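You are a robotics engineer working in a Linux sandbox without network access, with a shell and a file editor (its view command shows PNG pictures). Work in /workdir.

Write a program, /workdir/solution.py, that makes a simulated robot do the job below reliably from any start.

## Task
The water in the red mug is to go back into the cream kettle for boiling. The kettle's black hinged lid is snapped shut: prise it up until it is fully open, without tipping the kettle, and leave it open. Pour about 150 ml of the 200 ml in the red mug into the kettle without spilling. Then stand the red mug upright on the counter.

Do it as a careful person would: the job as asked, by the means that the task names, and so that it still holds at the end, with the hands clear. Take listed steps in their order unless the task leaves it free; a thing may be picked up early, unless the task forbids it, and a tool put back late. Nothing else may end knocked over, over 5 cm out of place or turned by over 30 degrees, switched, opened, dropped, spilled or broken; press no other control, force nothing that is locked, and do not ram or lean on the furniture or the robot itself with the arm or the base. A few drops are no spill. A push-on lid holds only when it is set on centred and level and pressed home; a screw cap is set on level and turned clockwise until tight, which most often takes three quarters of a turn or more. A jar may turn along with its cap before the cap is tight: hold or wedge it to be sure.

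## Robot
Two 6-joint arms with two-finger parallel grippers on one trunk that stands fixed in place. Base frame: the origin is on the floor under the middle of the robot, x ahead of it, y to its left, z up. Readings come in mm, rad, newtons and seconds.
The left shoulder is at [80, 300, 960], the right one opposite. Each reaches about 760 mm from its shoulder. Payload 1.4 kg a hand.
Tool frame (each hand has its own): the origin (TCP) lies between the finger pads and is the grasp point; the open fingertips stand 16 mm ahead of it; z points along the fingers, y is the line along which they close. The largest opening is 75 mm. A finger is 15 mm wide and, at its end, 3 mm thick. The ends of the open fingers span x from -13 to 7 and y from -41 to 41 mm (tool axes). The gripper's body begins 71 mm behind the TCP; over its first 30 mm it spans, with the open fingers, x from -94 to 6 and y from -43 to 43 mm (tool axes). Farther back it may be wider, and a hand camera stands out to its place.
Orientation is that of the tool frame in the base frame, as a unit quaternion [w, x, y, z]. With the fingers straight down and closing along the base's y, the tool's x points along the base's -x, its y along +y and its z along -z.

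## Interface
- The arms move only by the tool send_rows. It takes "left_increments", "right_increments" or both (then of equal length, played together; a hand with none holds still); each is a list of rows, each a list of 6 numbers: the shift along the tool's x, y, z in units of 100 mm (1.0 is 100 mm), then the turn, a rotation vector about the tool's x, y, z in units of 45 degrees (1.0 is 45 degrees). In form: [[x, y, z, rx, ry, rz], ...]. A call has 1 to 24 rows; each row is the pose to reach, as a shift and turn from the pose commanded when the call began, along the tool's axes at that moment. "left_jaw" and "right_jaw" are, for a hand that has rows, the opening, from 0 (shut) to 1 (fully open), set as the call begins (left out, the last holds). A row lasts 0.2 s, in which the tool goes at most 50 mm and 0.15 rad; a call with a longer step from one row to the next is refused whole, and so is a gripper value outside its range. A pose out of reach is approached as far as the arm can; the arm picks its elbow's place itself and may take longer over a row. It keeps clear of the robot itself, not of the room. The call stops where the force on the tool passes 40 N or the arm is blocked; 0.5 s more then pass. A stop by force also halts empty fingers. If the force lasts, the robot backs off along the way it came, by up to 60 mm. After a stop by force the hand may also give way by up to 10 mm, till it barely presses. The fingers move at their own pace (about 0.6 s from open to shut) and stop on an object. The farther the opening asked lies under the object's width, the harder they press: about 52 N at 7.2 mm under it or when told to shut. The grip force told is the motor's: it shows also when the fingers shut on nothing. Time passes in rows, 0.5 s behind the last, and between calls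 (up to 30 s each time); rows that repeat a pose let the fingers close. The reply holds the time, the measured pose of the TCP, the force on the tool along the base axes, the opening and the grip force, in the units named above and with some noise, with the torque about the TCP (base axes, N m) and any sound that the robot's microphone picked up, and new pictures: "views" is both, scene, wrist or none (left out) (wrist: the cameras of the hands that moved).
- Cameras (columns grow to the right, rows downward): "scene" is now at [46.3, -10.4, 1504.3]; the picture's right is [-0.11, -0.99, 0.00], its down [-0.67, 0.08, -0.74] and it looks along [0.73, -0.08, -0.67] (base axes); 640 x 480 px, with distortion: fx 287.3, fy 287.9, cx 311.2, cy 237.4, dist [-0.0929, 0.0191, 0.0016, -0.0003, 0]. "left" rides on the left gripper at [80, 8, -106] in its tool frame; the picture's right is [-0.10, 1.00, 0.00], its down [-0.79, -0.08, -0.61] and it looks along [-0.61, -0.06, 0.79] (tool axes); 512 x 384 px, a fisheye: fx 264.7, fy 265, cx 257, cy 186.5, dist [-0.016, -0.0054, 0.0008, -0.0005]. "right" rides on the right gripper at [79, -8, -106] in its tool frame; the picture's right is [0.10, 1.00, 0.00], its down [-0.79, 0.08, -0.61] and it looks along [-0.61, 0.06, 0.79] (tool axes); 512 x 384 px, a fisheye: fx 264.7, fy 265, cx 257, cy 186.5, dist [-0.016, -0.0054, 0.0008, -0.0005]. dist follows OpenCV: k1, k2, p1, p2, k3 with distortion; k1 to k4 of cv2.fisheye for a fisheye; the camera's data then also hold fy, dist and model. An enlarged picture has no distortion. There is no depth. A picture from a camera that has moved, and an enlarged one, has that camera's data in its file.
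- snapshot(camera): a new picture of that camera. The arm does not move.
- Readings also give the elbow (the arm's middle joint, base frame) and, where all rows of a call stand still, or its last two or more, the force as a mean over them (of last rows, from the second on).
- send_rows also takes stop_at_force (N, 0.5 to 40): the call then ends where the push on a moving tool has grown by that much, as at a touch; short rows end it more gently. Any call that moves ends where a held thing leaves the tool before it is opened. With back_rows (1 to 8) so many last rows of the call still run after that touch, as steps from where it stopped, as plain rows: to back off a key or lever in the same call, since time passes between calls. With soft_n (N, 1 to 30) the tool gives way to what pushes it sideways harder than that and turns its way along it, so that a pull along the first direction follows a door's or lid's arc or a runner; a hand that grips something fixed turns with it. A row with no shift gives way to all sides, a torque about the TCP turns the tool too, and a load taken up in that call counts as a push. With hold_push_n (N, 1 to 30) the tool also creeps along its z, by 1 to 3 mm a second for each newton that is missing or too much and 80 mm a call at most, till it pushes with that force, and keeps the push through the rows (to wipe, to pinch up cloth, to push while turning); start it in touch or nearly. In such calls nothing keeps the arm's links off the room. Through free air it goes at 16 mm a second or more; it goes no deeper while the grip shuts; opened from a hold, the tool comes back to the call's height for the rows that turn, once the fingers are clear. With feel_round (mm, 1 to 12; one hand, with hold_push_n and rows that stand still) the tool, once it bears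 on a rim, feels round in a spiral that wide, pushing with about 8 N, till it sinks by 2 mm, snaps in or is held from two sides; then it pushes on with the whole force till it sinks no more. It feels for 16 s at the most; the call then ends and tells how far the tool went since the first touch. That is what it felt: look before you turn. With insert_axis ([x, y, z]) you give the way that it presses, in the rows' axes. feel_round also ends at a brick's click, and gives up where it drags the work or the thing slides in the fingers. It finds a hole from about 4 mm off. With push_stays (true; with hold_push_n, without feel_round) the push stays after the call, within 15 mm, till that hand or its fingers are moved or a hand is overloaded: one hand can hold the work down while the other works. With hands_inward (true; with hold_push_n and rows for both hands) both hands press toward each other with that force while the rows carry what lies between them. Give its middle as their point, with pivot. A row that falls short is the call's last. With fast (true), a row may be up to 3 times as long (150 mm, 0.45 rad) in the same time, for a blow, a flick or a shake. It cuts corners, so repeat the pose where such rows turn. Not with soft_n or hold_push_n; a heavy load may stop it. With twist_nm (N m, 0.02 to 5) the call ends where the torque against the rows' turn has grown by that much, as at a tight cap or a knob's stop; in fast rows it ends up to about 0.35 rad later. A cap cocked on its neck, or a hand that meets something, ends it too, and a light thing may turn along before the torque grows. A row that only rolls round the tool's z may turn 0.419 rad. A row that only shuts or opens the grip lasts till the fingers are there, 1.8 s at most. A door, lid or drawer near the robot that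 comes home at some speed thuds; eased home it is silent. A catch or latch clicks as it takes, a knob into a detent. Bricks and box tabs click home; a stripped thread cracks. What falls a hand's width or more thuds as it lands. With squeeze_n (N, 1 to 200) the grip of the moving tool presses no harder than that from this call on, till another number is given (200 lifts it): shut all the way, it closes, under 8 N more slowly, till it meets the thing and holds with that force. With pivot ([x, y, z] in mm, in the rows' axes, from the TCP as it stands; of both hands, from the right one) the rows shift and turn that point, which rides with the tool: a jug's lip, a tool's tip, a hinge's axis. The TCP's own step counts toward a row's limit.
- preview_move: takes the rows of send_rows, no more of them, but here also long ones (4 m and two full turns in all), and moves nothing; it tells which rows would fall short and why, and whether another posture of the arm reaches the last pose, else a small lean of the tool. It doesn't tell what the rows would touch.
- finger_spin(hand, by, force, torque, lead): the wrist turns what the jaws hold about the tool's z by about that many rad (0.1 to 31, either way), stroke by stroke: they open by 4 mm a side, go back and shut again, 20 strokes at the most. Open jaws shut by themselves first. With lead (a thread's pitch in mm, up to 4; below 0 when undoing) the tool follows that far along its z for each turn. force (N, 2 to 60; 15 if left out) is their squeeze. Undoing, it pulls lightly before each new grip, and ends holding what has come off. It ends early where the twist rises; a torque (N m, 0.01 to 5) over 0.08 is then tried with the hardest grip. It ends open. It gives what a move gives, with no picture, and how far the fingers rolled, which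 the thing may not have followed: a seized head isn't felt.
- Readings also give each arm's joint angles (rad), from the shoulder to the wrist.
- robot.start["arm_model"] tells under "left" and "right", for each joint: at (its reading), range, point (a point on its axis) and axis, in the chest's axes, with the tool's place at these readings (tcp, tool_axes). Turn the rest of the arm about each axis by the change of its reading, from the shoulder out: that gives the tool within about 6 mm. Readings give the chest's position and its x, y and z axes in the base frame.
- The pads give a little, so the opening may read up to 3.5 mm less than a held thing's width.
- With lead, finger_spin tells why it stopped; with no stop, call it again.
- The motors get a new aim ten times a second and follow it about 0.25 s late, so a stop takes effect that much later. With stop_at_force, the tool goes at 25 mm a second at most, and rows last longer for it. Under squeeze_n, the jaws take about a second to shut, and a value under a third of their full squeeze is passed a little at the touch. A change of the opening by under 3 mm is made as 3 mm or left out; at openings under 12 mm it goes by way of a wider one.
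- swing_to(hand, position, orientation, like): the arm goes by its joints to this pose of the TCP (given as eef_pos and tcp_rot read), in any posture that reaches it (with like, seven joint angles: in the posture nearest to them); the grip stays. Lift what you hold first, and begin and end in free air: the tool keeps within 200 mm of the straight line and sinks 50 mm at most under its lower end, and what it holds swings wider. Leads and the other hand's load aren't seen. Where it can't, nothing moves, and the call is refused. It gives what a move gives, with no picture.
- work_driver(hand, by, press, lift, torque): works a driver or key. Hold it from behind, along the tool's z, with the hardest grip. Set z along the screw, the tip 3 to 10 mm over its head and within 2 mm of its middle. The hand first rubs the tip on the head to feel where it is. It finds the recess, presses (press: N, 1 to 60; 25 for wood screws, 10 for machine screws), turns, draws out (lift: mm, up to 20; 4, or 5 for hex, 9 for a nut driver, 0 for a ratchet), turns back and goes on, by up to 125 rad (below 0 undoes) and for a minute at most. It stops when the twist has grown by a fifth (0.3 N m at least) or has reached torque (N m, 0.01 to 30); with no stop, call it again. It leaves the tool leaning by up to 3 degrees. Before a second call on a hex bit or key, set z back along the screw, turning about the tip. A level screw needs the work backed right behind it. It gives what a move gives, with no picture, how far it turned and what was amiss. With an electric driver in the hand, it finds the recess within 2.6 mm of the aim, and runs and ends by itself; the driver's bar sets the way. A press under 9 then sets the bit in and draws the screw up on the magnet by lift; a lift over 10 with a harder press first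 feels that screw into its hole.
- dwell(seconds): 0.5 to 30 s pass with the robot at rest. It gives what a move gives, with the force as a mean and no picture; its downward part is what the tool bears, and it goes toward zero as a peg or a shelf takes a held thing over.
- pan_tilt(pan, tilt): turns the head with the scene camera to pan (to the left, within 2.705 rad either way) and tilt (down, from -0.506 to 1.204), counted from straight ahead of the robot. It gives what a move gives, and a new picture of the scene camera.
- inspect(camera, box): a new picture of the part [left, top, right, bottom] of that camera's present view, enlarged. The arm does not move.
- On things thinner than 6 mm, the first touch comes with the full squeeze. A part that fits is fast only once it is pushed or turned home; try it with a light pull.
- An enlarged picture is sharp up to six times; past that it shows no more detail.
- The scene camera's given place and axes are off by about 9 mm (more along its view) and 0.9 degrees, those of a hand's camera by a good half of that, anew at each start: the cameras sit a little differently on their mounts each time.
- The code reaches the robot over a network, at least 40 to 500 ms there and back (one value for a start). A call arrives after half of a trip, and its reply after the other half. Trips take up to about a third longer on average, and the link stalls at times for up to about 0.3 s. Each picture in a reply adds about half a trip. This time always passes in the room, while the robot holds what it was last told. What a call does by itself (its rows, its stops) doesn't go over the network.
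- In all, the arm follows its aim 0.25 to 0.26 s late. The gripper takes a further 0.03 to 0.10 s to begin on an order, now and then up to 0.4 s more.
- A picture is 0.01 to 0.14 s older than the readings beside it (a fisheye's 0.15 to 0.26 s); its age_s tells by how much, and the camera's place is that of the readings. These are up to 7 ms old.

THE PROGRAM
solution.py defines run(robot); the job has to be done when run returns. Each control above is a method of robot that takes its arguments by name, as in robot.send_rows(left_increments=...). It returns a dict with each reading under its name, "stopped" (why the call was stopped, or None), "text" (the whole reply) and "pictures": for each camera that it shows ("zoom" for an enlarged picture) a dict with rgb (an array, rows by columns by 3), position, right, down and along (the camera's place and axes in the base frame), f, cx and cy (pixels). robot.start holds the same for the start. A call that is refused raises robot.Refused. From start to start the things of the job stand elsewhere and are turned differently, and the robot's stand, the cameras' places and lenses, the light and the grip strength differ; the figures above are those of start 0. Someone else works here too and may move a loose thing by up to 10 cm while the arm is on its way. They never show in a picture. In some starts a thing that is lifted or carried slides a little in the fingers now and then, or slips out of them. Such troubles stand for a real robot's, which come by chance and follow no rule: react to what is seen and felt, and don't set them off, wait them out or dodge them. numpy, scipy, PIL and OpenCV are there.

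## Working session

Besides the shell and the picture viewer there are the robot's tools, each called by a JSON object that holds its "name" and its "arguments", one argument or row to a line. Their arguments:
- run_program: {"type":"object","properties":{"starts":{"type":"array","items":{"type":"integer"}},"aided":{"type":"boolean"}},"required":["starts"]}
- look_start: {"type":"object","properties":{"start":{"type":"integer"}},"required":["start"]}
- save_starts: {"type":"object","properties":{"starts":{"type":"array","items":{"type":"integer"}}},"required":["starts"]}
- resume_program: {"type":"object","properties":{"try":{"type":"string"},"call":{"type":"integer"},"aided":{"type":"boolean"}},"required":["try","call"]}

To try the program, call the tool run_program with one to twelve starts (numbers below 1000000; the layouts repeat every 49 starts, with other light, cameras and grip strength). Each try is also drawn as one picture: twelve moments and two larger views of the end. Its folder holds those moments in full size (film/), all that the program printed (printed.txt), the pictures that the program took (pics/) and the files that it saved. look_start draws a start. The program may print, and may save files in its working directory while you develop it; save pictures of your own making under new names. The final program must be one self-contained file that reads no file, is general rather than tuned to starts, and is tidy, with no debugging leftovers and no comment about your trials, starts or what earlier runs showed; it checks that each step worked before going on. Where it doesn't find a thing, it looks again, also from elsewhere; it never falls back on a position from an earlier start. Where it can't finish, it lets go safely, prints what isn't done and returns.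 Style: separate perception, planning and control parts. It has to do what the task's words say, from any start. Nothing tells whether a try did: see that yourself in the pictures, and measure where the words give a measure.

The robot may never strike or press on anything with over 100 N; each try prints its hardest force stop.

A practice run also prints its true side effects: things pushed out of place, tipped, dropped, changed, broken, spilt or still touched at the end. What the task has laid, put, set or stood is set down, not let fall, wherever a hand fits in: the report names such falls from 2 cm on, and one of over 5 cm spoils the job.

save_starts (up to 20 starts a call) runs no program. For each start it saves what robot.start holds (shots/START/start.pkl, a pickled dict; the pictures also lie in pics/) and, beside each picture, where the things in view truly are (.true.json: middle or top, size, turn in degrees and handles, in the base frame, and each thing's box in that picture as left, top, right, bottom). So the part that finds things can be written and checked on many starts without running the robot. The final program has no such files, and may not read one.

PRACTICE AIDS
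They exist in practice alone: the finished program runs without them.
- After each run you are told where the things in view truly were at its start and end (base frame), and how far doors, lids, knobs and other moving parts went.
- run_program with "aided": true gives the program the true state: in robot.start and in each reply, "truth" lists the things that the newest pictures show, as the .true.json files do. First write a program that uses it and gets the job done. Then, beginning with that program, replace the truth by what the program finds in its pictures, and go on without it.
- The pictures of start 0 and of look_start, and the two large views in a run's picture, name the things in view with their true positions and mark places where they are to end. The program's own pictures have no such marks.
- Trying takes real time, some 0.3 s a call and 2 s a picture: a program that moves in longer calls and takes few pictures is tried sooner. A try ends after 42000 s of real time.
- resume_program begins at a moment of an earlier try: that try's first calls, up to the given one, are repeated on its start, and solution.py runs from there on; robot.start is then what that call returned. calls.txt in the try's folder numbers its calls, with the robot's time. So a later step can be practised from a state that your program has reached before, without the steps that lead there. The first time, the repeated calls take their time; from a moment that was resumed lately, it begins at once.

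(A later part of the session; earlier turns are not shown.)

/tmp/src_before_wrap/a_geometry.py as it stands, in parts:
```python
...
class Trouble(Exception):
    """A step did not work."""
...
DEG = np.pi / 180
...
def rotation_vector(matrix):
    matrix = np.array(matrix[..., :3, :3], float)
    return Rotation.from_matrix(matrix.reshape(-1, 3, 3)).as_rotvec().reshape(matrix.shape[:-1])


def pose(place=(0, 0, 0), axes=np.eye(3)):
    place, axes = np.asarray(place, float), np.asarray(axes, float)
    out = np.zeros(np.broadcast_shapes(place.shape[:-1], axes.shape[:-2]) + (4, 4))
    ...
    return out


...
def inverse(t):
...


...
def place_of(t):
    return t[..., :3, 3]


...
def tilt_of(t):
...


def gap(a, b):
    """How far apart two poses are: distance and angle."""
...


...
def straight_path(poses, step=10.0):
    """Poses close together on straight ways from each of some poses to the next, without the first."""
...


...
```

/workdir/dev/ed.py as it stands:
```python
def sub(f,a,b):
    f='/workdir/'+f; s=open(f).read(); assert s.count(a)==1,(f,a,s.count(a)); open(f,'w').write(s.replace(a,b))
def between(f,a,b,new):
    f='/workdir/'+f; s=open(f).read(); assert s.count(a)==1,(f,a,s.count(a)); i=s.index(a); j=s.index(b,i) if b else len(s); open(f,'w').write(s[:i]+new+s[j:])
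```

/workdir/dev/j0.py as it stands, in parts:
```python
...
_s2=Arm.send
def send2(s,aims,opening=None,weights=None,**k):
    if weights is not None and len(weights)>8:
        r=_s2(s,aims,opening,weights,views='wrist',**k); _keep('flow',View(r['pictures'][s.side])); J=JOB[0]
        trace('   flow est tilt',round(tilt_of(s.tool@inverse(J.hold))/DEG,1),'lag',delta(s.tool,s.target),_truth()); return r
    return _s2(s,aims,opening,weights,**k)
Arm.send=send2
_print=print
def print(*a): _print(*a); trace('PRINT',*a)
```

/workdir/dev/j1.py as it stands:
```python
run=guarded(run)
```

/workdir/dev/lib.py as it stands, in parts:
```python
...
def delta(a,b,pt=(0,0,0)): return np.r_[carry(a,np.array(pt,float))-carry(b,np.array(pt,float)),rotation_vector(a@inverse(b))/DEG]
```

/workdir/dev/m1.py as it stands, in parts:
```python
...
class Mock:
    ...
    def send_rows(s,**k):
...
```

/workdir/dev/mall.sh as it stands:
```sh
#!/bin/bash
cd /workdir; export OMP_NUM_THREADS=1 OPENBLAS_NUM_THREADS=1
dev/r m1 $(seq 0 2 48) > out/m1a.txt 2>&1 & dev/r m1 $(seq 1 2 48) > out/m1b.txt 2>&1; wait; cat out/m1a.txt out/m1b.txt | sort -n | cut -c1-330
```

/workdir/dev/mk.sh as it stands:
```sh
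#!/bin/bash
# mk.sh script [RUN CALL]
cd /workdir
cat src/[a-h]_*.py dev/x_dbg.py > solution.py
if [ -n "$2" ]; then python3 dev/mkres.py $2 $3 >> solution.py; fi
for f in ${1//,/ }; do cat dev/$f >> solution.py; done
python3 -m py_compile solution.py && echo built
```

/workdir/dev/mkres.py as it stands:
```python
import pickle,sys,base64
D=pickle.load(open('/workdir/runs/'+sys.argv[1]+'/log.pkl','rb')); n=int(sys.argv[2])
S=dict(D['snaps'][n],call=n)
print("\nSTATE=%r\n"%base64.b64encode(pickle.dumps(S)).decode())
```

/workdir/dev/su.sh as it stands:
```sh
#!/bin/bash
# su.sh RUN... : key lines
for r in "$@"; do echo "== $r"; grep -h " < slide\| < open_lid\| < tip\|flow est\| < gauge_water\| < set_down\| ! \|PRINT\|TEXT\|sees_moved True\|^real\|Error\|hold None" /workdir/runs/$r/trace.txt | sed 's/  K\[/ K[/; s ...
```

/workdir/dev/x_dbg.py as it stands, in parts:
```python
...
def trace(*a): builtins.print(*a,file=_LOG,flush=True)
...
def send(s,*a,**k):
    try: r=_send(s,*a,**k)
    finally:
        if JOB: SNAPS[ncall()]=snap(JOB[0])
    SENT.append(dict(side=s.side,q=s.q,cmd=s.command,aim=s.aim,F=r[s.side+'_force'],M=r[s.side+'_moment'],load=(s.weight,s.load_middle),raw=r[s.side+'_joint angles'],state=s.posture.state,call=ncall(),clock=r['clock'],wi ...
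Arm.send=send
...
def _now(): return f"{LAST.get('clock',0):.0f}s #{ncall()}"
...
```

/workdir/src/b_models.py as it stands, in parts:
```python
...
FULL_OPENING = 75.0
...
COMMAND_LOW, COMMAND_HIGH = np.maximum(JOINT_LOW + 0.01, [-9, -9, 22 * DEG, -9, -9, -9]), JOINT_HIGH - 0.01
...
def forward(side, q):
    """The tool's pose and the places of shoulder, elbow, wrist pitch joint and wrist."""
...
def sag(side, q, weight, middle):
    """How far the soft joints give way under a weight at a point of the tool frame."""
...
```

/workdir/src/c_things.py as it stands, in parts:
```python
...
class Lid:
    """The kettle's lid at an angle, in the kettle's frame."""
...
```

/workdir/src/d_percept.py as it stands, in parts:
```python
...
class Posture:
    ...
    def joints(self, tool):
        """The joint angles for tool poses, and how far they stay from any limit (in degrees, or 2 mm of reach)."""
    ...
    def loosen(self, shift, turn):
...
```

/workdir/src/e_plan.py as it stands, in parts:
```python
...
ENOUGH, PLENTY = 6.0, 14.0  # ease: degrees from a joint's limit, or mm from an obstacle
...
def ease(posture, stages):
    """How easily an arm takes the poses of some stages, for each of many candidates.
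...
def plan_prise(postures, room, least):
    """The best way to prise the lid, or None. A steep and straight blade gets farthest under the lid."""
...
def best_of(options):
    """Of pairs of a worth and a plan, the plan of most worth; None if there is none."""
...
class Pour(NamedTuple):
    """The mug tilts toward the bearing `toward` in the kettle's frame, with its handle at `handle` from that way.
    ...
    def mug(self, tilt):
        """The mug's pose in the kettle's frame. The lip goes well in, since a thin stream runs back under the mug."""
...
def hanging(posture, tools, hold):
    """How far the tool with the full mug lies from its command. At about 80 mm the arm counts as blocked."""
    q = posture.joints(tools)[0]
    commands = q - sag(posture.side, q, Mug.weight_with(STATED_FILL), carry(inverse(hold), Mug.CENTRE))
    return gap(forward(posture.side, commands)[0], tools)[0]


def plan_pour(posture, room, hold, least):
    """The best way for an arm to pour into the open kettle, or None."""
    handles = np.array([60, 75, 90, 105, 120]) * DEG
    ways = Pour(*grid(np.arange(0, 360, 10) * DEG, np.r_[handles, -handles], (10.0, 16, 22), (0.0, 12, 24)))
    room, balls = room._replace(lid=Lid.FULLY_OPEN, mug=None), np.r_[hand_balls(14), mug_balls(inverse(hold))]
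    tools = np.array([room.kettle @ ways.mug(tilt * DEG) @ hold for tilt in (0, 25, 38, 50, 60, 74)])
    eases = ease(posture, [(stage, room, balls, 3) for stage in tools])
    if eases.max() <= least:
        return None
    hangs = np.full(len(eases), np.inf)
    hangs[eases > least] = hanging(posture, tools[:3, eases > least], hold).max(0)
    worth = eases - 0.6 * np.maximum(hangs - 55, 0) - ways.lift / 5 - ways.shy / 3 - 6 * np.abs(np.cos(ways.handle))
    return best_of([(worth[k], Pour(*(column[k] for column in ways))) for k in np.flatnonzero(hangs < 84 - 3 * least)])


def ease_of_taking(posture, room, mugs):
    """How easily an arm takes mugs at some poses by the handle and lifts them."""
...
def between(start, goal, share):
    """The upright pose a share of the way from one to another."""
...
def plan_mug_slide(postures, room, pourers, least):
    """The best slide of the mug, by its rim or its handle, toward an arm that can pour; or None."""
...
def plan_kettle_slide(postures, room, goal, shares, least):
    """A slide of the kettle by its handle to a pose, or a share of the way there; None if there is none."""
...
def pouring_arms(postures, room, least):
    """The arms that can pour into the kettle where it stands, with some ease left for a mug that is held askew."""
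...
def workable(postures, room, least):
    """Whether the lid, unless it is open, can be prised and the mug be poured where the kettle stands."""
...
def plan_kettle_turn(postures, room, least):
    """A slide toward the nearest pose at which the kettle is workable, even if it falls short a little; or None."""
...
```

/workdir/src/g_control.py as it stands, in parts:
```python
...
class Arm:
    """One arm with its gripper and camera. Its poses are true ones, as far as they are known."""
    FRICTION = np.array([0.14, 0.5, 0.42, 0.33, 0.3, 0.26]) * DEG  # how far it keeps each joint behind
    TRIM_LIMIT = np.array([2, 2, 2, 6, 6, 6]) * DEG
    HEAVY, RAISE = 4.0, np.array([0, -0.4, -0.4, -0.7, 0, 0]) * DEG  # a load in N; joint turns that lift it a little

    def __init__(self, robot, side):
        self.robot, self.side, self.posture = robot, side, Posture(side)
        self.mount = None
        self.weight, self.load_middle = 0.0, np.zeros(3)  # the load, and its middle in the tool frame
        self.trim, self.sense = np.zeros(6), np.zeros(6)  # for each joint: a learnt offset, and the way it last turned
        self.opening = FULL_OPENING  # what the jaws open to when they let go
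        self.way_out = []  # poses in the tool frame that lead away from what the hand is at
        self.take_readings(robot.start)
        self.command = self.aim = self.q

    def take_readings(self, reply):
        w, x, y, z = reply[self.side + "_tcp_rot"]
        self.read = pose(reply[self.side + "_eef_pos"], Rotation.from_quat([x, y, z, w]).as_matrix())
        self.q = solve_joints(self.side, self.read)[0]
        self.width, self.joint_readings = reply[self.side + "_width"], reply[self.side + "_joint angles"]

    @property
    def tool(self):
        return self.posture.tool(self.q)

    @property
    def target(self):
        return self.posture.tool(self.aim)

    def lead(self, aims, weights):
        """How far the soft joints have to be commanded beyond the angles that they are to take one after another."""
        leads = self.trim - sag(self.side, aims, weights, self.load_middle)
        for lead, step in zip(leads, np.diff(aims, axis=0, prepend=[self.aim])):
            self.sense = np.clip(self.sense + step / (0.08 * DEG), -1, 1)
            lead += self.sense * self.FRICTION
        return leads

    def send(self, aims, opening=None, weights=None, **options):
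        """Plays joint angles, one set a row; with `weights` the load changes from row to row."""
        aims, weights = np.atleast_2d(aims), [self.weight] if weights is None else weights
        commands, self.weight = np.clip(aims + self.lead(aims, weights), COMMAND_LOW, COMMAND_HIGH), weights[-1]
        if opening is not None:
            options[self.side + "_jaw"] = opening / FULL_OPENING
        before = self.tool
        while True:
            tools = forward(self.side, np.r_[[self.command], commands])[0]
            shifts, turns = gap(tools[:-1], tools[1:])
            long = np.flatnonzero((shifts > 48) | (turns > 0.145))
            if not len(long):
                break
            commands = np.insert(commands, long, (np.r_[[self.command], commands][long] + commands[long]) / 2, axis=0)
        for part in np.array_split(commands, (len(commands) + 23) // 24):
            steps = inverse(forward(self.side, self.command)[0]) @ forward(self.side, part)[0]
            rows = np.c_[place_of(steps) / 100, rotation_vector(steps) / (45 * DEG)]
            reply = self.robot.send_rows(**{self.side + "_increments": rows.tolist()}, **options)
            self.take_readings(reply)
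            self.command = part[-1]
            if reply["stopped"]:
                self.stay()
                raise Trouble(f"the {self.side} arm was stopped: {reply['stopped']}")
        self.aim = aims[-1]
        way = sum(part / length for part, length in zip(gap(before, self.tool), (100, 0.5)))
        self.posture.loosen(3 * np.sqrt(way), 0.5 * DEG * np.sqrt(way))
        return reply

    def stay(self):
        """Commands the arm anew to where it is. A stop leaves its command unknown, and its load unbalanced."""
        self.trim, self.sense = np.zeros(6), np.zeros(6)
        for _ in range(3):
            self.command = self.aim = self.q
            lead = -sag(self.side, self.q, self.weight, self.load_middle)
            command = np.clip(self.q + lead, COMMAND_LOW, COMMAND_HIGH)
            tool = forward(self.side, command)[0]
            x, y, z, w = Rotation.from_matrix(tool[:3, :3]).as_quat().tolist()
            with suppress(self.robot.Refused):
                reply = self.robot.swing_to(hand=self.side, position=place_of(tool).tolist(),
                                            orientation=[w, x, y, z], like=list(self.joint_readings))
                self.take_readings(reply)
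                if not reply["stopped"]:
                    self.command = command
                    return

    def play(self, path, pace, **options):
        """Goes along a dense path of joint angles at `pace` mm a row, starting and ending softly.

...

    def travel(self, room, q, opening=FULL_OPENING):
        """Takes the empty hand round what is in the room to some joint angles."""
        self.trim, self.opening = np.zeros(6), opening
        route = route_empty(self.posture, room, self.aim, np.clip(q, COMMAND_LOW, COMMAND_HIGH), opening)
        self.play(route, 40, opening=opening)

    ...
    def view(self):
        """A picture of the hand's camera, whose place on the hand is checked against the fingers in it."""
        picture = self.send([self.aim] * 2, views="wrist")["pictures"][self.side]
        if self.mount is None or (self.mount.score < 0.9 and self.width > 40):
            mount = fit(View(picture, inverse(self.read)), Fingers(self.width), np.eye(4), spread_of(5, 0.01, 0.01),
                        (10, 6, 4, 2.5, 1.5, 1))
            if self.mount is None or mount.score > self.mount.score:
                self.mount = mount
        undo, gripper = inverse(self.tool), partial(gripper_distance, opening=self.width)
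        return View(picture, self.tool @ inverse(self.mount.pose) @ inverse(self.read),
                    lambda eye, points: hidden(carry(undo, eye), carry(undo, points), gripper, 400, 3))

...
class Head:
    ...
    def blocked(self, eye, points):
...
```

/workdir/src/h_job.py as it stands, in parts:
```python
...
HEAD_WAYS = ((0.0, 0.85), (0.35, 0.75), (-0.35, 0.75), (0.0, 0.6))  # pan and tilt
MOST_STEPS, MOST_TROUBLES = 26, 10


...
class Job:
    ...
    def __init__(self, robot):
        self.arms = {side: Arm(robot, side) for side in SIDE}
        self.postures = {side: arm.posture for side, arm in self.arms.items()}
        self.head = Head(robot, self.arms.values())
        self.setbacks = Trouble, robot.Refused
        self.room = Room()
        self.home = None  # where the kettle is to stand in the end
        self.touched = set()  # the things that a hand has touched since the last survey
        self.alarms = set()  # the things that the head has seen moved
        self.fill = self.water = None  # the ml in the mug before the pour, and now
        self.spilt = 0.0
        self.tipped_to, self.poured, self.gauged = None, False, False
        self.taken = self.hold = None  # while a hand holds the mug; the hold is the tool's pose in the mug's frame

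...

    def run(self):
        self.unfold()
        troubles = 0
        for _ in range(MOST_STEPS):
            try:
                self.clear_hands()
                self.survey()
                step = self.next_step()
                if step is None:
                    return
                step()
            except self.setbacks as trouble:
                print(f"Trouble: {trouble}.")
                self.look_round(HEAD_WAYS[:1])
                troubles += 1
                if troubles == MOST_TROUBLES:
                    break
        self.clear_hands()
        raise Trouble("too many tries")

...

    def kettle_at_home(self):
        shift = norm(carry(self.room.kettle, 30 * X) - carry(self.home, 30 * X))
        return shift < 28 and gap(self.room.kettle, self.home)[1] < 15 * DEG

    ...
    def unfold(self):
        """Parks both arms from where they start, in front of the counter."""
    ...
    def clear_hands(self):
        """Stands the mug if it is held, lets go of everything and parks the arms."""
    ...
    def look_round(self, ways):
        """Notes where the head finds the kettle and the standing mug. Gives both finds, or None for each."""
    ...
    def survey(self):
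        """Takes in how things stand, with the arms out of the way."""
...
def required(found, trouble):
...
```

```bash
cd /workdir/dev; cat > /tmp/e1.py <<'EOF'
from ed import *
g='src/g_control.py'
sub(g,'''joint turns that lift it a little
''','''joint turns that lift it a little
    MOST_LAG = 70.0  # mm between the tool and its command; at some more, a call of rows ends as blocked
''')
sub(g,'''        self.trim, self.sense = np.zeros(6), np.zeros(6)  # for each''','''        self.hangs = False  # whether a load pulls the arm down so far that it has to be moved step by step
        self.trim, self.sense = np.zeros(6), np.zeros(6)  # for each''')
between(g,'    def send(self, aims','    def travel(','''    def send_rows(self, commands, opening):
        steps = inverse(forward(self.side, self.command)[0]) @ forward(self.side, commands)[0]
        rows = np.c_[place_of(steps) / 100, rotation_vector(steps) / (45 * DEG)]
        jaw = {} if opening is None else {self.side + "_jaw": opening / FULL_OPENING}
        return self.robot.send_rows(**{self.side + "_increments": rows.tolist()}, **jaw)

    def swing(self, command):
        """Commands joint angles outright, however far the arm lags. Gives the reply, or None if it is refused."""
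        tool = forward(self.side, command)[0]
        x, y, z, w = Rotation.from_matrix(tool[:3, :3]).as_quat().tolist()
        try:
            return self.robot.swing_to(hand=self.side, position=place_of(tool).tolist(), orientation=[w, x, y, z],
                                       like=list(self.joint_readings))
        except self.robot.Refused:
            return None

    def subdivided(self, commands):
        """The commands with as many between them as it takes for each to be one row from the last."""
        while True:
            way = np.r_[[self.command], commands]
            tools = forward(self.side, way)[0]
            shifts, turns = gap(tools[:-1], tools[1:])
            long = np.flatnonzero((shifts > 48) | (turns > 0.145))
            if not len(long):
                return commands
            commands = np.insert(commands, long, (way[long] + commands[long]) / 2, axis=0)

    def send(self, aims, opening=None, weights=None, stepwise=False):
        """Plays joint angles, one set a row or a step; with `weights` the load changes from one to the next."""
        aims, weights = np.atleast_2d(aims), [self.weight] if weights is None else weights
        commands = self.subdivided(np.clip(aims + self.lead(aims, weights), COMMAND_LOW, COMMAND_HIGH))
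        before, self.weight = self.tool, weights[-1]
        for part in np.array_split(commands, len(commands) if stepwise else (len(commands) + 23) // 24):
            reply = stepwise and self.swing(part[0]) or self.send_rows(part, opening)
            self.take_readings(reply)
            self.command = part[-1]
            if reply["stopped"]:
                self.stay()
                near = gap(self.tool, self.posture.tool(aims[-1]))[0] < self.MOST_LAG
                if stepwise or not (self.weight and near and "blocked" in reply["stopped"]):
                    raise Trouble(f"the {self.side} arm was stopped: {reply['stopped']}")
                self.hangs = True
                return self.play(aims[-1:], 10)
        self.aim = aims[-1]
        if self.weight and gap(self.tool, forward(self.side, self.command)[0])[0] > self.MOST_LAG:
            self.hangs = True
        way = sum(part / length for part, length in zip(gap(before, self.tool), (100, 0.5)))
        self.posture.loosen(3 * np.sqrt(way), 0.5 * DEG * np.sqrt(way))

    def stay(self):
        """Commands the arm anew to where it is. A stop leaves its command unknown, and its load unbalanced."""
        self.trim, self.sense = np.zeros(6), np.zeros(6)
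        for _ in range(3):
            self.command = self.aim = self.q
            command = np.clip(self.q - sag(self.side, self.q, self.weight, self.load_middle), COMMAND_LOW, COMMAND_HIGH)
            reply = self.swing(command)
            if reply:
                self.take_readings(reply)
                if not reply["stopped"]:
                    self.command = command
                    return

    def play(self, path, pace, opening=None):
        """Goes along a dense path of joint angles at `pace` mm a row, starting and ending softly.

        A heavy load arrives from above, so that friction helps to bear it.
        """
        path = np.r_[[self.aim], path]
        tools = forward(self.side, path)[0]
        shifts, turns = gap(tools[:-1], tools[1:])
        run = np.r_[0, np.cumsum(np.maximum(shifts, 320 * turns) + 1e-6)]
        count = int(run[-1] / pace) + 2
        speeds = np.minimum(np.minimum(np.arange(count) + 1, count - np.arange(count)), 2)
        at = np.cumsum(speeds) / speeds.sum() * run[-1]
        aims = np.stack([np.interp(at, run, column) for column in path.T], -1)
        if self.weight > self.HEAVY:
            aims = np.r_[aims, aims[[-1, -1]]] + np.outer(np.r_[at / run[-1], 0.5, 0], self.RAISE)
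        self.send(aims, opening, stepwise=self.hangs and self.weight > 0)

    def follow(self, tools, pace=20):
        """Goes straight from pose to pose."""
        self.play(self.posture.joints(straight_path(np.r_[[self.target], tools]))[0], pace)

    def move(self, tool, pace=20):
        self.follow([tool], pace)

''')
sub(g,'self.play(route, 40, opening=opening)','self.play(route, 40, opening)')
sub(g,'''        picture = self.send([self.aim] * 2, views="wrist")["pictures"][self.side]
''','''        self.take_readings(self.robot.dwell(seconds=0.5))
        picture = self.robot.snapshot(camera=self.side)["pictures"][self.side]
''')
h='src/h_job.py'
between(h,'    def run(self):','    def kettle_at_home','''    @property
    def tidying(self):
        """Whether nothing is left to do but to put the kettle back."""
        return self.resigned or self.poured and self.room.lid == Lid.FULLY_OPEN

    def run(self):
        """Does the job. Where that fails, it still puts the kettle back if it can, and lets go."""
        self.unfold()
        if not self.pursue(steps=26, troubles=10):
            self.resigned = True
            if not self.pursue(steps=6, troubles=4):
                self.clear_hands()
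            raise Trouble("too many tries")

    def pursue(self, steps, troubles):
        """Does step after step, with at most so many steps and troubles. Tells whether none is left."""
        while steps and troubles:
            steps -= 1
            try:
                self.clear_hands()
                self.survey()
                step = self.next_step()
                if step is None:
                    return True
                step()
            except self.setbacks as trouble:
                print(f"Trouble: {trouble}.")
                troubles -= 1
                self.look_round(HEAD_WAYS[:1])
        return False

    def next_step(self):
        """What to do next, or None when all is done. Where the arms cannot do it with ease, less ease has to serve."""
        if self.tidying and self.kettle_at_home():
            return None
        steps = (self.plan_step(least) for least in (ENOUGH, ENOUGH / 2, 1.0))
        return required(next(filter(None, steps), None), "what comes next is out of the arms' reach")

    def plan_step(self, least):
        postures, room, is_open = self.postures, self.room, self.room.lid == Lid.FULLY_OPEN
        if self.tidying:
            name, slide = "kettle", plan_kettle_slide(postures, room, self.home, (1.0, 0.7, 0.4), least)
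        elif not workable(postures, room, least / 2 if is_open else least):
            name, slide = "kettle", plan_kettle_turn(postures, room, least)
        elif not is_open:
            return partial(self.open_lid, plan_prise(postures, room, least))
        else:
            pourers = pouring_arms(postures, room, min(2 * least, ENOUGH)) or pouring_arms(postures, room, least / 2)
            eases = {side: ease_of_taking(postures[side], room, room.mug[None])[0] for side in pourers}
            side = max(eases, key=eases.get)
            if eases[side] > least + 2:
                return partial(self.pour_mug, self.arms[side])
            name, slide = "mug", plan_mug_slide(postures, room, pourers, least)
        return slide and partial(self.slide, name, slide)

''')
sub(h,'MOST_STEPS, MOST_TROUBLES = 26, 10\n','')
sub(h,'self.tipped_to, self.poured, self.gauged = None, False, False','self.tipped_to, self.poured, self.gauged, self.resigned = None, False, False, False')
e='src/e_plan.py'
sub(e,'''lies from its command. At about 80 mm the arm counts as blocked."""''','''lies from its command."""''')
sub(e,'''    """The best way for an arm to pour into the open kettle, or None."""''','''    """The best way for an arm to pour into the open kettle, or None. An arm that hangs far does not pour with ease."""''')
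sub(e,'''    return best_of([(worth[k], Pour(*(column[k] for column in ways))) for k in np.flatnonzero(hangs < 84 - 3 * least)])''',
'''    most = 84 - 3 * least if least > ENOUGH / 2 else np.inf
    return best_of([(worth[k], Pour(*(column[k] for column in ways))) for k in np.flatnonzero(hangs < most)])''')
# dev hooks
sub('dev/x_dbg.py',"F=r[s.side+'_force'],M=r[s.side+'_moment']","hangs=s.hangs")
sub('dev/x_dbg.py',"raw=r[s.side+'_joint angles']","raw=s.joint_readings")
sub('dev/x_dbg.py',"clock=r['clock']","clock=LAST['clock']")
EOF
PYTHONPATH=. python3 /tmp/e1.py; grep -n "SENT.append" x_dbg.py; awk 'length>120{print FILENAME": "FNR}' ../src/*.py
```

```text
56:    SENT.append(dict(side=s.side,q=s.q,cmd=s.command,aim=s.aim,hangs=s.hangs,load=(s.weight,s.load_middle),raw=s.joint_readings,state=s.posture.state,call=ncall(),clock=LAST['clock'],width=s.width)); return r
```

```bash
cd /workdir/dev; cat > /tmp/e2.py <<'EOF'
from ed import *
between('dev/j0.py','def send2(','Arm.send=send2','''def send2(s,aims,opening=None,weights=None,stepwise=False):
    h=s.hangs; r=_s2(s,aims,opening,weights,stepwise)
    if s.hangs and not h: trace('   HANGS',_now())
    if s.weight: trace('      sent',len(np.atleast_2d(aims)),'step' if stepwise else 'rows','w %.1f'%s.weight,'lag %.0f read %.0f'%(gap(s.tool,forward(s.side,s.command)[0])[0],gap(s.read,forward(s.side,s.command)[0])[0]),'off',delta(s.tool,s.target))
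    if weights is not None and len(weights)>8: trace('   flow est tilt',round(tilt_of(s.tool@inverse(JOB[0].hold))/DEG,1),'lag',delta(s.tool,s.target))
    return r
''')
sub('dev/su.sh','\\|PRINT','\\|PRINT\\|HANGS')
EOF
PYTHONPATH=. python3 /tmp/e2.py; cat > j4.py <<'EOF'


Arm.MOST_LAG_=Arm.MOST_LAG
_ai=Arm.__init__
def _ai2(s,*a): _ai(s,*a); s.hangs=True
Arm.__init__=_ai2
EOF
cd ..; dev/mk.sh j0.py,j1.py; cat dev/r; sed -n 1,8p dev/lib.py | cut -c1-160
```

```text
built
#!/bin/bash
cd /workdir; exec python3 dev/$1.py "${@:2}"
import glob,pickle,time,json,sys,os
for _f in sorted(glob.glob('/workdir/src/[a-z]_*.py')): exec(compile(open(_f).read(),_f,'exec'))
from mont import mont
np.set_printoptions(precision=2,suppress=True,linewidth=200)
def truth_poses(T):
    T={t['name']:t for t in T[::-1]}
    K=upright(np.r_[T['kettle lid']['centre'][:2],900.],T['kettle']['yaw']*DEG)
    a=T['mug']['yaw']*DEG
```

{"name": "run_program", "arguments": {
  "starts": [218,210,202],
  "aided": true
}}

```text
start 218: the program ran to its end; ended at 285 s after 161 calls; force stops 0; side effects: none; picture: runs/052_start218/film.png
truly, at the start (base frame, mm): kettle lid middle [556.0, 123.0, 1099.0], turned to -0.0 degrees (shut 0.0, open 82.0); mug middle [539.0, -120.0, 947.0], turned 180.0 degrees; kettle middle [557.0, 151.0, 998.0], turned 90.0 degrees; tea counter top [510.0, 50.0, 900.0], turned -90.0 degrees; sponge middle [450.0, 580.0, 916.0]; kettle switch middle [654.0, 175.0, 922.0], turned to -0.0 degrees (shut 0.0, open 14.0)
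truly, at the end (base frame, mm): kettle lid middle [563.0, 173.0, 1156.0], turned to 81.9 degrees (shut 0.0, open 82.0); mug middle [542.0, -118.0, 947.0], turned -180.0 degrees; kettle middle [562.0, 151.0, 998.0], turned 87.0 degrees; tea counter top [510.0, 50.0, 900.0], turned -90.0 degrees; sponge middle [450.0, 580.0, 916.0]
truly, parts that move: kettle lid turns from 0 (shut) to 82 (open) degrees: -0 at the start, -0 to 82 on the way, 81.9 at the end; kettle switch turns from 0 (shut) to 14 (open) degrees: -0 at the start, -0 to -0 on the way, 0 at the end
Done: the lid is open, the mug stands, and 154 ml were poured, going by the level in the mug.

start 210: the program ran to its end; ended at 287 s after 230 calls; force stops 0; side effects: none; picture: runs/052_start210/film.png
truly, at the start (base frame, mm): kettle lid middle [576.0, 90.0, 1099.0], turned to -0.0 degrees (shut 0.0, open 82.0); mug middle [628.0, -237.0, 947.0], turned 109.0 degrees; kettle middle [593.0, 112.0, 998.0], turned 54.0 degrees; tea counter top [660.0, -50.0, 900.0], turned -90.0 degrees; sponge middle [600.0, 480.0, 916.0]; kettle switch middle [685.0, 75.0, 922.0], turned to -0.0 degrees (shut 0.0, open 14.0); left tea cupboard door middle [495.0, 345.0, 477.0], turned to 0.0 degrees (shut 0.0, open 100.0)
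truly, at the end (base frame, mm): kettle lid middle [605.0, 131.0, 1156.0], turned to 82.0 degrees (shut 0.0, open 82.0); mug middle [624.0, -236.0, 947.0], turned 140.0 degrees; kettle middle [593.0, 113.0, 998.0], turned 54.0 degrees; tea counter top [660.0, -50.0, 900.0], turned -90.0 degrees; sponge middle [600.0, 480.0, 916.0]
truly, parts that move: kettle lid turns from 0 (shut) to 82 (open) degrees: -0 at the start, -0 to 82 on the way, 82 at the end; kettle switch turns from 0 (shut) to 14 (open) degrees: -0 at the start, -0 to -0 on the way, 0 at the end; left tea cupboard door turns from 0 (shut) to 100 (open) degrees: 0 at the start, 0 to 0 on the way, 0 at the end
Done: the lid is open, the mug stands, and 135 ml were poured, going by the level in the mug.

start 202: the program ran to its end; ended at 251 s after 144 calls; force stops 0; side effects: none; picture: runs/052_start202/film.png
truly, at the start (base frame, mm): kettle lid middle [498.0, 212.0, 1099.0], turned to -0.0 degrees (shut 0.0, open 82.0); mug middle [507.0, -141.0, 947.0], turned -66.0 degrees; kettle middle [499.0, 184.0, 998.0], turned -87.0 degrees; tea counter top [560.0, 50.0, 900.0], turned -90.0 degrees; kettle switch middle [404.0, 154.0, 922.0], turned to -0.0 degrees (shut 0.0, open 14.0); sponge middle [500.0, 580.0, 916.0]; mug middle [687.0, -220.0, 947.0], turned 38.0 degrees; parts carton middle [548.0, -294.0, 533.0], turned -93.0 degrees; left tea cupboard door middle [395.0, 445.0, 477.0], turned to 0.0 degrees (shut 0.0, open 100.0); mug middle [687.0, 100.0, 947.0], turned 136.0 degrees
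truly, at the end (base frame, mm): kettle lid middle [503.0, 155.0, 1156.0], turned to 81.9 degrees (shut 0.0, open 82.0); mug middle [516.0, -143.0, 947.0], turned 170.0 degrees; kettle middle [502.0, 177.0, 998.0], turned -88.0 degrees; tea counter top [560.0, 50.0, 900.0], turned -90.0 degrees; sponge middle [500.0, 580.0, 916.0]; kettle switch middle [406.0, 150.0, 922.0], turned to 0.0 degrees (shut 0.0, open 14.0)
truly, parts that move: kettle lid turns from 0 (shut) to 82 (open) degrees: -0 at the start, -0 to 81.9 on the way, 81.9 at the end; kettle switch turns from 0 (shut) to 14 (open) degrees: -0 at the start, -0 to -0 on the way, 0 at the end; left tea cupboard door turns from 0 (shut) to 100 (open) degrees: 0 at the start, 0 to 0 on the way, 0 at the end
Done: the lid is open, the mug stands, and 154 ml were poured, going by the level in the mug.
```

```bash
cd /workdir; W=170 dev/su.sh 052_start218 052_start210 052_start202; grep -n "sent\|HANGS\|hold \|> \|flow" runs/052_start210/trace.txt | sed -n '/pour_mug/,$p' | cut -c1-150 | head -70
```

```text
== 052_start218
40s #21 < slide left goal [533. 125.] 51 open 50 pitch 15 left [ 5.8  7.3 -6.8  2.  -0.6  1.6] K[547. 136.] y52.0 t0 lid -0.0 M[539, -120, 947] y180.0 t0
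108s #58 < open_lid left askew -20 face 1 steep 66 K[553. 137.] y53.0 t0 lid 82.0 M[539, -120, 947] y180.0 t0
   flow est tilt 74.1 lag [ 0.2  0.7  2.1 -0.1  0.3  0.4]
191s #111 < tip right [70. 75. 22.  0.] 38.0->74.1 K[553. 137.] y53.0 t0 lid 82.0 M[559, 59, 1165] y-156.0 t43
202s #117 < gauge_water 45.8 True K[553. 137.] y53.0 t0 lid 82.0 M[318, 103, 1019] y-98.0 t3
217s #124 < set_down -0.9 [ 2.   1.8 -0.9  0.5 -1.2  0.2] K[553. 137.] y53.0 t0 lid 82.0 M[542, -118, 948] y-180.0 t1
269s #154 < slide left goal [558. 125.] 91 open 50 pitch 15 left [ 2.1  2.5  4.7  0.2 -1.2  0.2] K[561. 123.] y87.0 t0 lid 81.9 M[542, -118, 947] y-180.0 t0
PRINT Done: the lid is open, the mug stands, and 154 ml were poured, going by the level in the mug.
real 830 calls 161 in calls 781
== 052_start210
58s #33 < open_lid left askew -30 face 1 steep 66 K[576.  90.] y54.0 t0 lid 82.0 M[628, -237, 947] y109.0 t0
106s #61 < slide right goal [ 624. -252.] 149 open 26 pitch 33 left [ 1.4  1.7  1.9  0.4 -0.3  0.2] K[576.  90.] y54.0 t0 lid 82.0 M[619, -240, 948] y146.0 t2
   HANGS 166s #99
   flow est tilt 73.9 lag [ 1.3  0.8 -1.9 -0.4  0.4 -0. ]
208s #147 < tip right [260. -75.  22.   0.] 38.0->73.9 K[576.  90.] y54.0 t0 lid 82.0 M[512, 103, 1153] y-123.0 t40
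229s #173 < gauge_water 65.0 True K[576.  90.] y54.0 t0 lid 82.0 M[330, 106, 1023] y-96.0 t2
271s #223 < set_down -0.3 [ 3.5  0.8 -0.3  0.3 -1.5 -0.2] K[576.  90.] y54.0 t0 lid 82.0 M[625, -241, 953] y146.0 t7
PRINT Done: the lid is open, the mug stands, and 135 ml were poured, going by the level in the mug.
real 889 calls 230 in calls 850
== 052_start202
59s #36 < open_lid left askew 15 face -1 steep 66 K[501. 205.] y-88.0 t0 lid 81.9 M[507, -141, 947] y-66.0 t0
111s #61 < slide right goal [ 516. -131.] -175 open 26 pitch 33 left [-3.7 -0.5 -6.1 -0.   1.5  0. ] K[501. 205.] y-88.0 t0 lid 81.9 M[507, -130, 951] y172.0 t11
   flow est tilt 74.3 lag [-1.5 -0.1 -1.6  0.   0.6 -0.4]
206s #122 < tip left [  10. -105.   10.   24.] 38.0->74.1 K[501. 205.] y-88.0 t0 lid 81.9 M[465, 278, 1196] y-179.0 t44
217s #128 < gauge_water 45.8 True K[501. 205.] y-88.0 t0 lid 81.9 M[336, 170, 1020] y99.0 t3
231s #136 < set_down 2.3 [ 1.4 -0.8  2.3 -1.  -0.9  0.2] K[501. 205.] y-88.0 t0 lid 81.9 M[516, -142, 950] y168.0 t3
PRINT Done: the lid is open, the mug stands, and 154 ml were poured, going by the level in the mug.
real 852 calls 144 in calls 812
36:116s #68 > pour_mug
37:116s #68 > take mug
38:127s #69 > sees_moved
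45:      sent 6 rows w 3.7 lag 44 read 30 off [ 0.1 -0.2  1.2 -0.   0.2  0.2]
46:      sent 13 rows w 5.0 lag 50 read 37 off [ 0.9 -0.1 -2.7  0.   0.2  0.1]
48:   hold [ 0.4  0.1 -0.4 -0.4 -1.7  1.4] w 12.2 tilt 1.5 lag [ 1.1 -0.4 -2.6 -0.1  0.2 -0. ] true 1
49:152s #91 > sees_moved
51:      sent 30 rows w 5.0 lag 57 read 49 off [ 1.  -0.4 -3.7 -0.1  0.3 -0. ]
52:160s #94 > sees_moved
55:   hold [-0.4  1.8  1.7 -0.7  5.4  0.4] w 12.2 tilt 7.5 lag [ 0.5 -0.8 -4.1 -0.4  0.3 -0. ] true 11
57:      sent 10 rows w 5.0 lag 69 read 56 off [ 2.7  2.  -2.   0.2 -0.2 -0.7]
58:   HANGS 166s #99
59:      sent 4 rows w 5.0 lag 75 read 62 off [ 2.3  0.3 -7.5 -0.3  0.3 -0.2]
60:      sent 4 step w 5.0 lag 69 read 56 off [ 0.1 -1.2  3.9  0.2  0.1 -0.2]
61:      sent 4 step w 5.0 lag 68 read 55 off [ 0.8 -0.8  2.5  0.1 -0.3 -0. ]
62:      sent 13 step w 5.0 lag 62 read 52 off [-2.   0.3  1.4 -0.1 -0.3  0.4]
64:   hold [-1.3  1.4  2.6 -0.3  7.5 -0. ] w 12.2 tilt 24.5 lag [-1.9  0.3  1.4 -0.1 -0.3  0.4] true 23
66:      sent 5 step w 5.0 lag 61 read 52 off [-0.9  0.1 -0.  -0.3 -0.5  0.5]
67:      sent 8 step w 5.0 lag 46 read 39 off [-3.4 -0.1  8.   0.2 -1.2  0.5]
69:   hold [-2.3  1.7  2.4 -0.8  7.5  0.3] w 12.2 tilt 37.2 lag [-3.3 -0.1  7.5  0.3 -1.   0.5] true 35
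71:      sent 4 step w 5.0 lag 48 read 40 off [-3.6 -1.1  6.9  0.3 -0.9  0.4]
72:      sent 4 step w 5.0 lag 48 read 39 off [-1.7  0.2  2.4  0.1 -0.1  0.3]
73:202s #145 > tip 0.6632251157578453 1.2903824561461918
74:      sent 13 rows w 3.5 lag 34 read 28 off [ 1.3  0.8 -1.9 -0.4  0.4 -0. ]
75:   flow est tilt 73.9 lag [ 1.3  0.8 -1.9 -0.4  0.4 -0. ]
76:      sent 10 rows w 3.5 lag 55 read 49 off [ 3.1  0.7 -7.1 -0.3  0.1 -0.1]
78:      sent 14 step w 3.5 lag 52 read 40 off [ 1.  -0.9  1.1 -0.3  0.2 -0. ]
79:219s #161 > gauge_water
80:      sent 8 step w 3.5 lag 48 read 36 off [ 0.1  1.  -2.2 -0.5  0.3  0.1]
82:   hold [-0.3  2.2  2.6 -0.9  8.2 -0. ] w 12.2 tilt 1.2 lag [-0.3  1.1 -2.  -0.4  0.3  0.2] true 2
83:227s #171 > read_water
88:229s #173 > stand_mug
89:      sent 33 step w 3.6 lag 43 read 29 off [-0.5  0.9  0.2  0.1  0.1  0.4]
91:   hold [-1.6 -0.2  2.  -0.8  7.9  1.3] w 12.2 tilt 3.8 lag [-0.4  1.   0.6  0.1  0.1  0.3] true 8
92:257s #208 > set_down
93:      sent 4 step w 3.6 lag 37 read 22 off [ 0.1  0.2  3.9 -0.2 -0.1  0.1]
94:      sent 2 step w 3.6 lag 37 read 22 off [ 0.1  0.4  0.7  0.2 -0.2 -0. ]
95:      sent 7 step w 3.6 lag 35 read 20 off [ 1.5  0.6  2.6  0.4 -0.7 -0.1]
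98:280s #227 > survey
```

```bash
cd /workdir; cat > dev/j5.py <<'EOF'


_pa=pouring_arms
def pouring_arms(postures,room,least):
    r=_pa(postures,room,least)
    return [s for s in r if s=='left'] if room.lid>0 else r
_s5=Arm.send; _depth=[0]
def send5(s,*a,**k):
    _depth[0]+=1
    try: return _s5(s,*a,**k)
    finally:
        _depth[0]-=1
        if not _depth[0]: s.hangs=False
Arm.send=send5
EOF
dev/mk.sh j0.py,j5.py,j1.py
```

```text
built
```

{"name": "run_program", "arguments": {
  "starts": [218,202],
  "aided": true
}}

```text
start 218: the program ran to its end; ended at 343 s after 199 calls; force stops 0; side effects: none; picture: runs/053_start218/film.png
truly, at the start (base frame, mm): kettle lid middle [556.0, 123.0, 1099.0], turned to -0.0 degrees (shut 0.0, open 82.0); mug middle [539.0, -120.0, 947.0], turned 180.0 degrees; kettle middle [557.0, 151.0, 998.0], turned 90.0 degrees; tea counter top [510.0, 50.0, 900.0], turned -90.0 degrees; sponge middle [450.0, 580.0, 916.0]; kettle switch middle [654.0, 175.0, 922.0], turned to -0.0 degrees (shut 0.0, open 14.0)
truly, at the end (base frame, mm): kettle lid middle [566.0, 170.0, 1156.0], turned to 81.8 degrees (shut 0.0, open 82.0); mug middle [551.0, -113.0, 947.0], turned 158.0 degrees; kettle middle [565.0, 149.0, 998.0], turned 86.0 degrees; tea counter top [510.0, 50.0, 900.0], turned -90.0 degrees; sponge middle [450.0, 580.0, 916.0]
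truly, parts that move: kettle lid turns from 0 (shut) to 82 (open) degrees: -0 at the start, -0 to 82 on the way, 81.8 at the end; kettle switch turns from 0 (shut) to 14 (open) degrees: -0 at the start, -0 to -0 on the way, 0 at the end
Done: the lid is open, the mug stands, and 153 ml were poured, going by the level in the mug.

start 202: the program ran to its end; ended at 244 s after 135 calls; force stops 0; side effects: none; picture: runs/053_start202/film.png
truly, at the start (base frame, mm): kettle lid middle [498.0, 212.0, 1099.0], turned to -0.0 degrees (shut 0.0, open 82.0); mug middle [507.0, -141.0, 947.0], turned -66.0 degrees; kettle middle [499.0, 184.0, 998.0], turned -87.0 degrees; tea counter top [560.0, 50.0, 900.0], turned -90.0 degrees; kettle switch middle [404.0, 154.0, 922.0], turned to -0.0 degrees (shut 0.0, open 14.0); sponge middle [500.0, 580.0, 916.0]; mug middle [687.0, -220.0, 947.0], turned 38.0 degrees; parts carton middle [548.0, -294.0, 533.0], turned -93.0 degrees; left tea cupboard door middle [395.0, 445.0, 477.0], turned to 0.0 degrees (shut 0.0, open 100.0); mug middle [687.0, 100.0, 947.0], turned 136.0 degrees
truly, at the end (base frame, mm): kettle lid middle [503.0, 155.0, 1156.0], turned to 81.9 degrees (shut 0.0, open 82.0); mug middle [520.0, -137.0, 947.0], turned 171.0 degrees; kettle middle [502.0, 177.0, 998.0], turned -88.0 degrees; tea counter top [560.0, 50.0, 900.0], turned -90.0 degrees; sponge middle [500.0, 580.0, 916.0]; kettle switch middle [406.0, 150.0, 922.0], turned to 0.0 degrees (shut 0.0, open 14.0)
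truly, parts that move: kettle lid turns from 0 (shut) to 82 (open) degrees: -0 at the start, -0 to 81.9 on the way, 81.9 at the end; kettle switch turns from 0 (shut) to 14 (open) degrees: -0 at the start, -0 to -0 on the way, 0 at the end; left tea cupboard door turns from 0 (shut) to 100 (open) degrees: 0 at the start, 0 to 0 on the way, 0 at the end
Done: the lid is open, the mug stands, and 154 ml were poured, going by the level in the mug.
```

```bash
cd /workdir; sed -n '/> pour_mug/,/< stand_mug/p' runs/053_start218/trace.txt | grep "sent\|TEXT\|HANGS\|hold \|> \|flow\| ! " | sed 's/the commanded pose.*//' | cut -c1-140 | head -60; grep -c blocked runs/053_start202/trace.txt
```

```text
164s #91 > pour_mug
164s #91 > take mug
179s #93 > sees_moved
      sent 6 rows w 3.7 lag 69 read 37 off [ 1.6  0.6  2.4 -0.1 -0.   0.4]
   TEXT 212.2 ['stopped in row 13 (left hand): the arm was blocked; 
      sent 7 step w 5.0 lag 84 read 55 off [ 1.3 -2.3 -4.7  0.1  0.  -0.1]
   HANGS 219s #129
      sent 13 rows w 5.0 lag 84 read 55 off [ 1.3 -2.3 -4.7  0.1  0.  -0.1]
   hold [ 4.9 -1.2  0.8  0.  -2.1  0.9] w 12.3 tilt 1.2 lag [ 1.  -2.5 -4.6  0.1  0.  -0.1] true 1
220s #131 > sees_moved
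      sent 13 rows w 5.0 lag 63 read 36 off [ 1.8 -2.7  2.2 -0.4 -0.4 -0.2]
224s #133 > sees_moved
   hold [ 4.  -0.7  0.9 -0.5 -2.4  1.1] w 12.3 tilt 1.2 lag [ 1.8 -2.5  2.2 -0.5 -0.4 -0.1] true 2
      sent 5 rows w 5.0 lag 69 read 40 off [ 1.6 -1.6 -0.5 -0.2 -0.2  0.1]
      sent 12 rows w 5.0 lag 67 read 36 off [ 2.7 -1.9  3.  -0.4 -1.1 -0.2]
   hold [ 4.1 -0.9  0.1  0.1 -1.9  1. ] w 12.3 tilt 24.3 lag [ 2.7 -1.9  2.8 -0.4 -1.  -0.1] true 25
   HANGS 235s #141
      sent 4 rows w 5.0 lag 71 read 43 off [ 3.1 -1.1 -3.6  0.  -0.1 -0.1]
      sent 4 rows w 5.0 lag 69 read 41 off [ 0.9  1.   0.9 -0.1 -0.5 -0.1]
      sent 8 rows w 5.0 lag 59 read 33 off [ 0.4 -0.1  1.4 -0.2 -0.2  0.2]
   hold [ 4.2 -0.7  0.2  0.3 -1.8  0.8] w 12.3 tilt 37.9 lag [ 0.1 -0.1  1.4 -0.1 -0.2  0.1] true 39
      sent 4 rows w 5.0 lag 53 read 28 off [ 0.7  0.1  5.5 -0.1 -1.1  0.3]
      sent 4 rows w 5.0 lag 54 read 30 off [-0.3  1.2  0.8  0.  -0.1  0. ]
243s #147 > tip 0.6632251157578453 1.2940674859622419
      sent 13 rows w 3.5 lag 39 read 20 off [ 0.6 -0.3 -3.7  0.4  0.7  0.3]
   flow est tilt 74.3 lag [ 0.6 -0.3 -3.7  0.4  0.7  0.3]
      sent 10 rows w 3.5 lag 49 read 25 off [ 1.4  0.6  0.7 -0.4  0.1 -0.1]
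      sent 13 rows w 3.5 lag 60 read 31 off [-0.   0.2  0.4  0.2  0.2 -0.1]
253s #150 > gauge_water
      sent 16 rows w 3.5 lag 40 read 18 off [-2.6 -0.6 -0.3 -0.1  0.7 -0.2]
   hold [ 6.  -1.4  0.8  0.1 -2.   0.8] w 12.2 tilt 1.0 lag [-2.6 -0.6 -0.3 -0.1  0.7 -0.2] true 3
258s #153 > read_water
260s #155 > stand_mug
      sent 19 rows w 3.5 lag 62 read 32 off [ 1.2 -1.   3.7 -0.6 -0.2 -0.3]
   hold [ 4.8 -0.9  0.6  0.1 -2.   0.7] w 12.2 tilt 0.8 lag [ 1.2 -1.   3.8 -0.6 -0.4 -0.3] true 2
267s #158 > set_down
      sent 5 rows w 3.5 lag 62 read 31 off [-0.   0.6  1.  -0.   0.3 -0.1]
      sent 7 rows w 3.5 lag 58 read 27 off [ 0.4 -0.3  5.7 -0.3  0.1 -0.2]
0
```

```bash
cd /workdir; dev/mk.sh j0.py,j4.py,j1.py; for s in 8 9; do SEED=$s dev/mall.sh > out/mall_v3_$s.txt; echo "seed $s ok: $(grep -c ' ok ' out/mall_v3_$s.txt) trouble: $(grep -c Trouble out/mall_v3_$s.txt)"; grep -v ' ok ' out/mall_v3_$s.txt | cut -c1-250; done
```

```text
built
seed 8 ok: 49 trouble: 0
seed 9 ok: 49 trouble: 0
```

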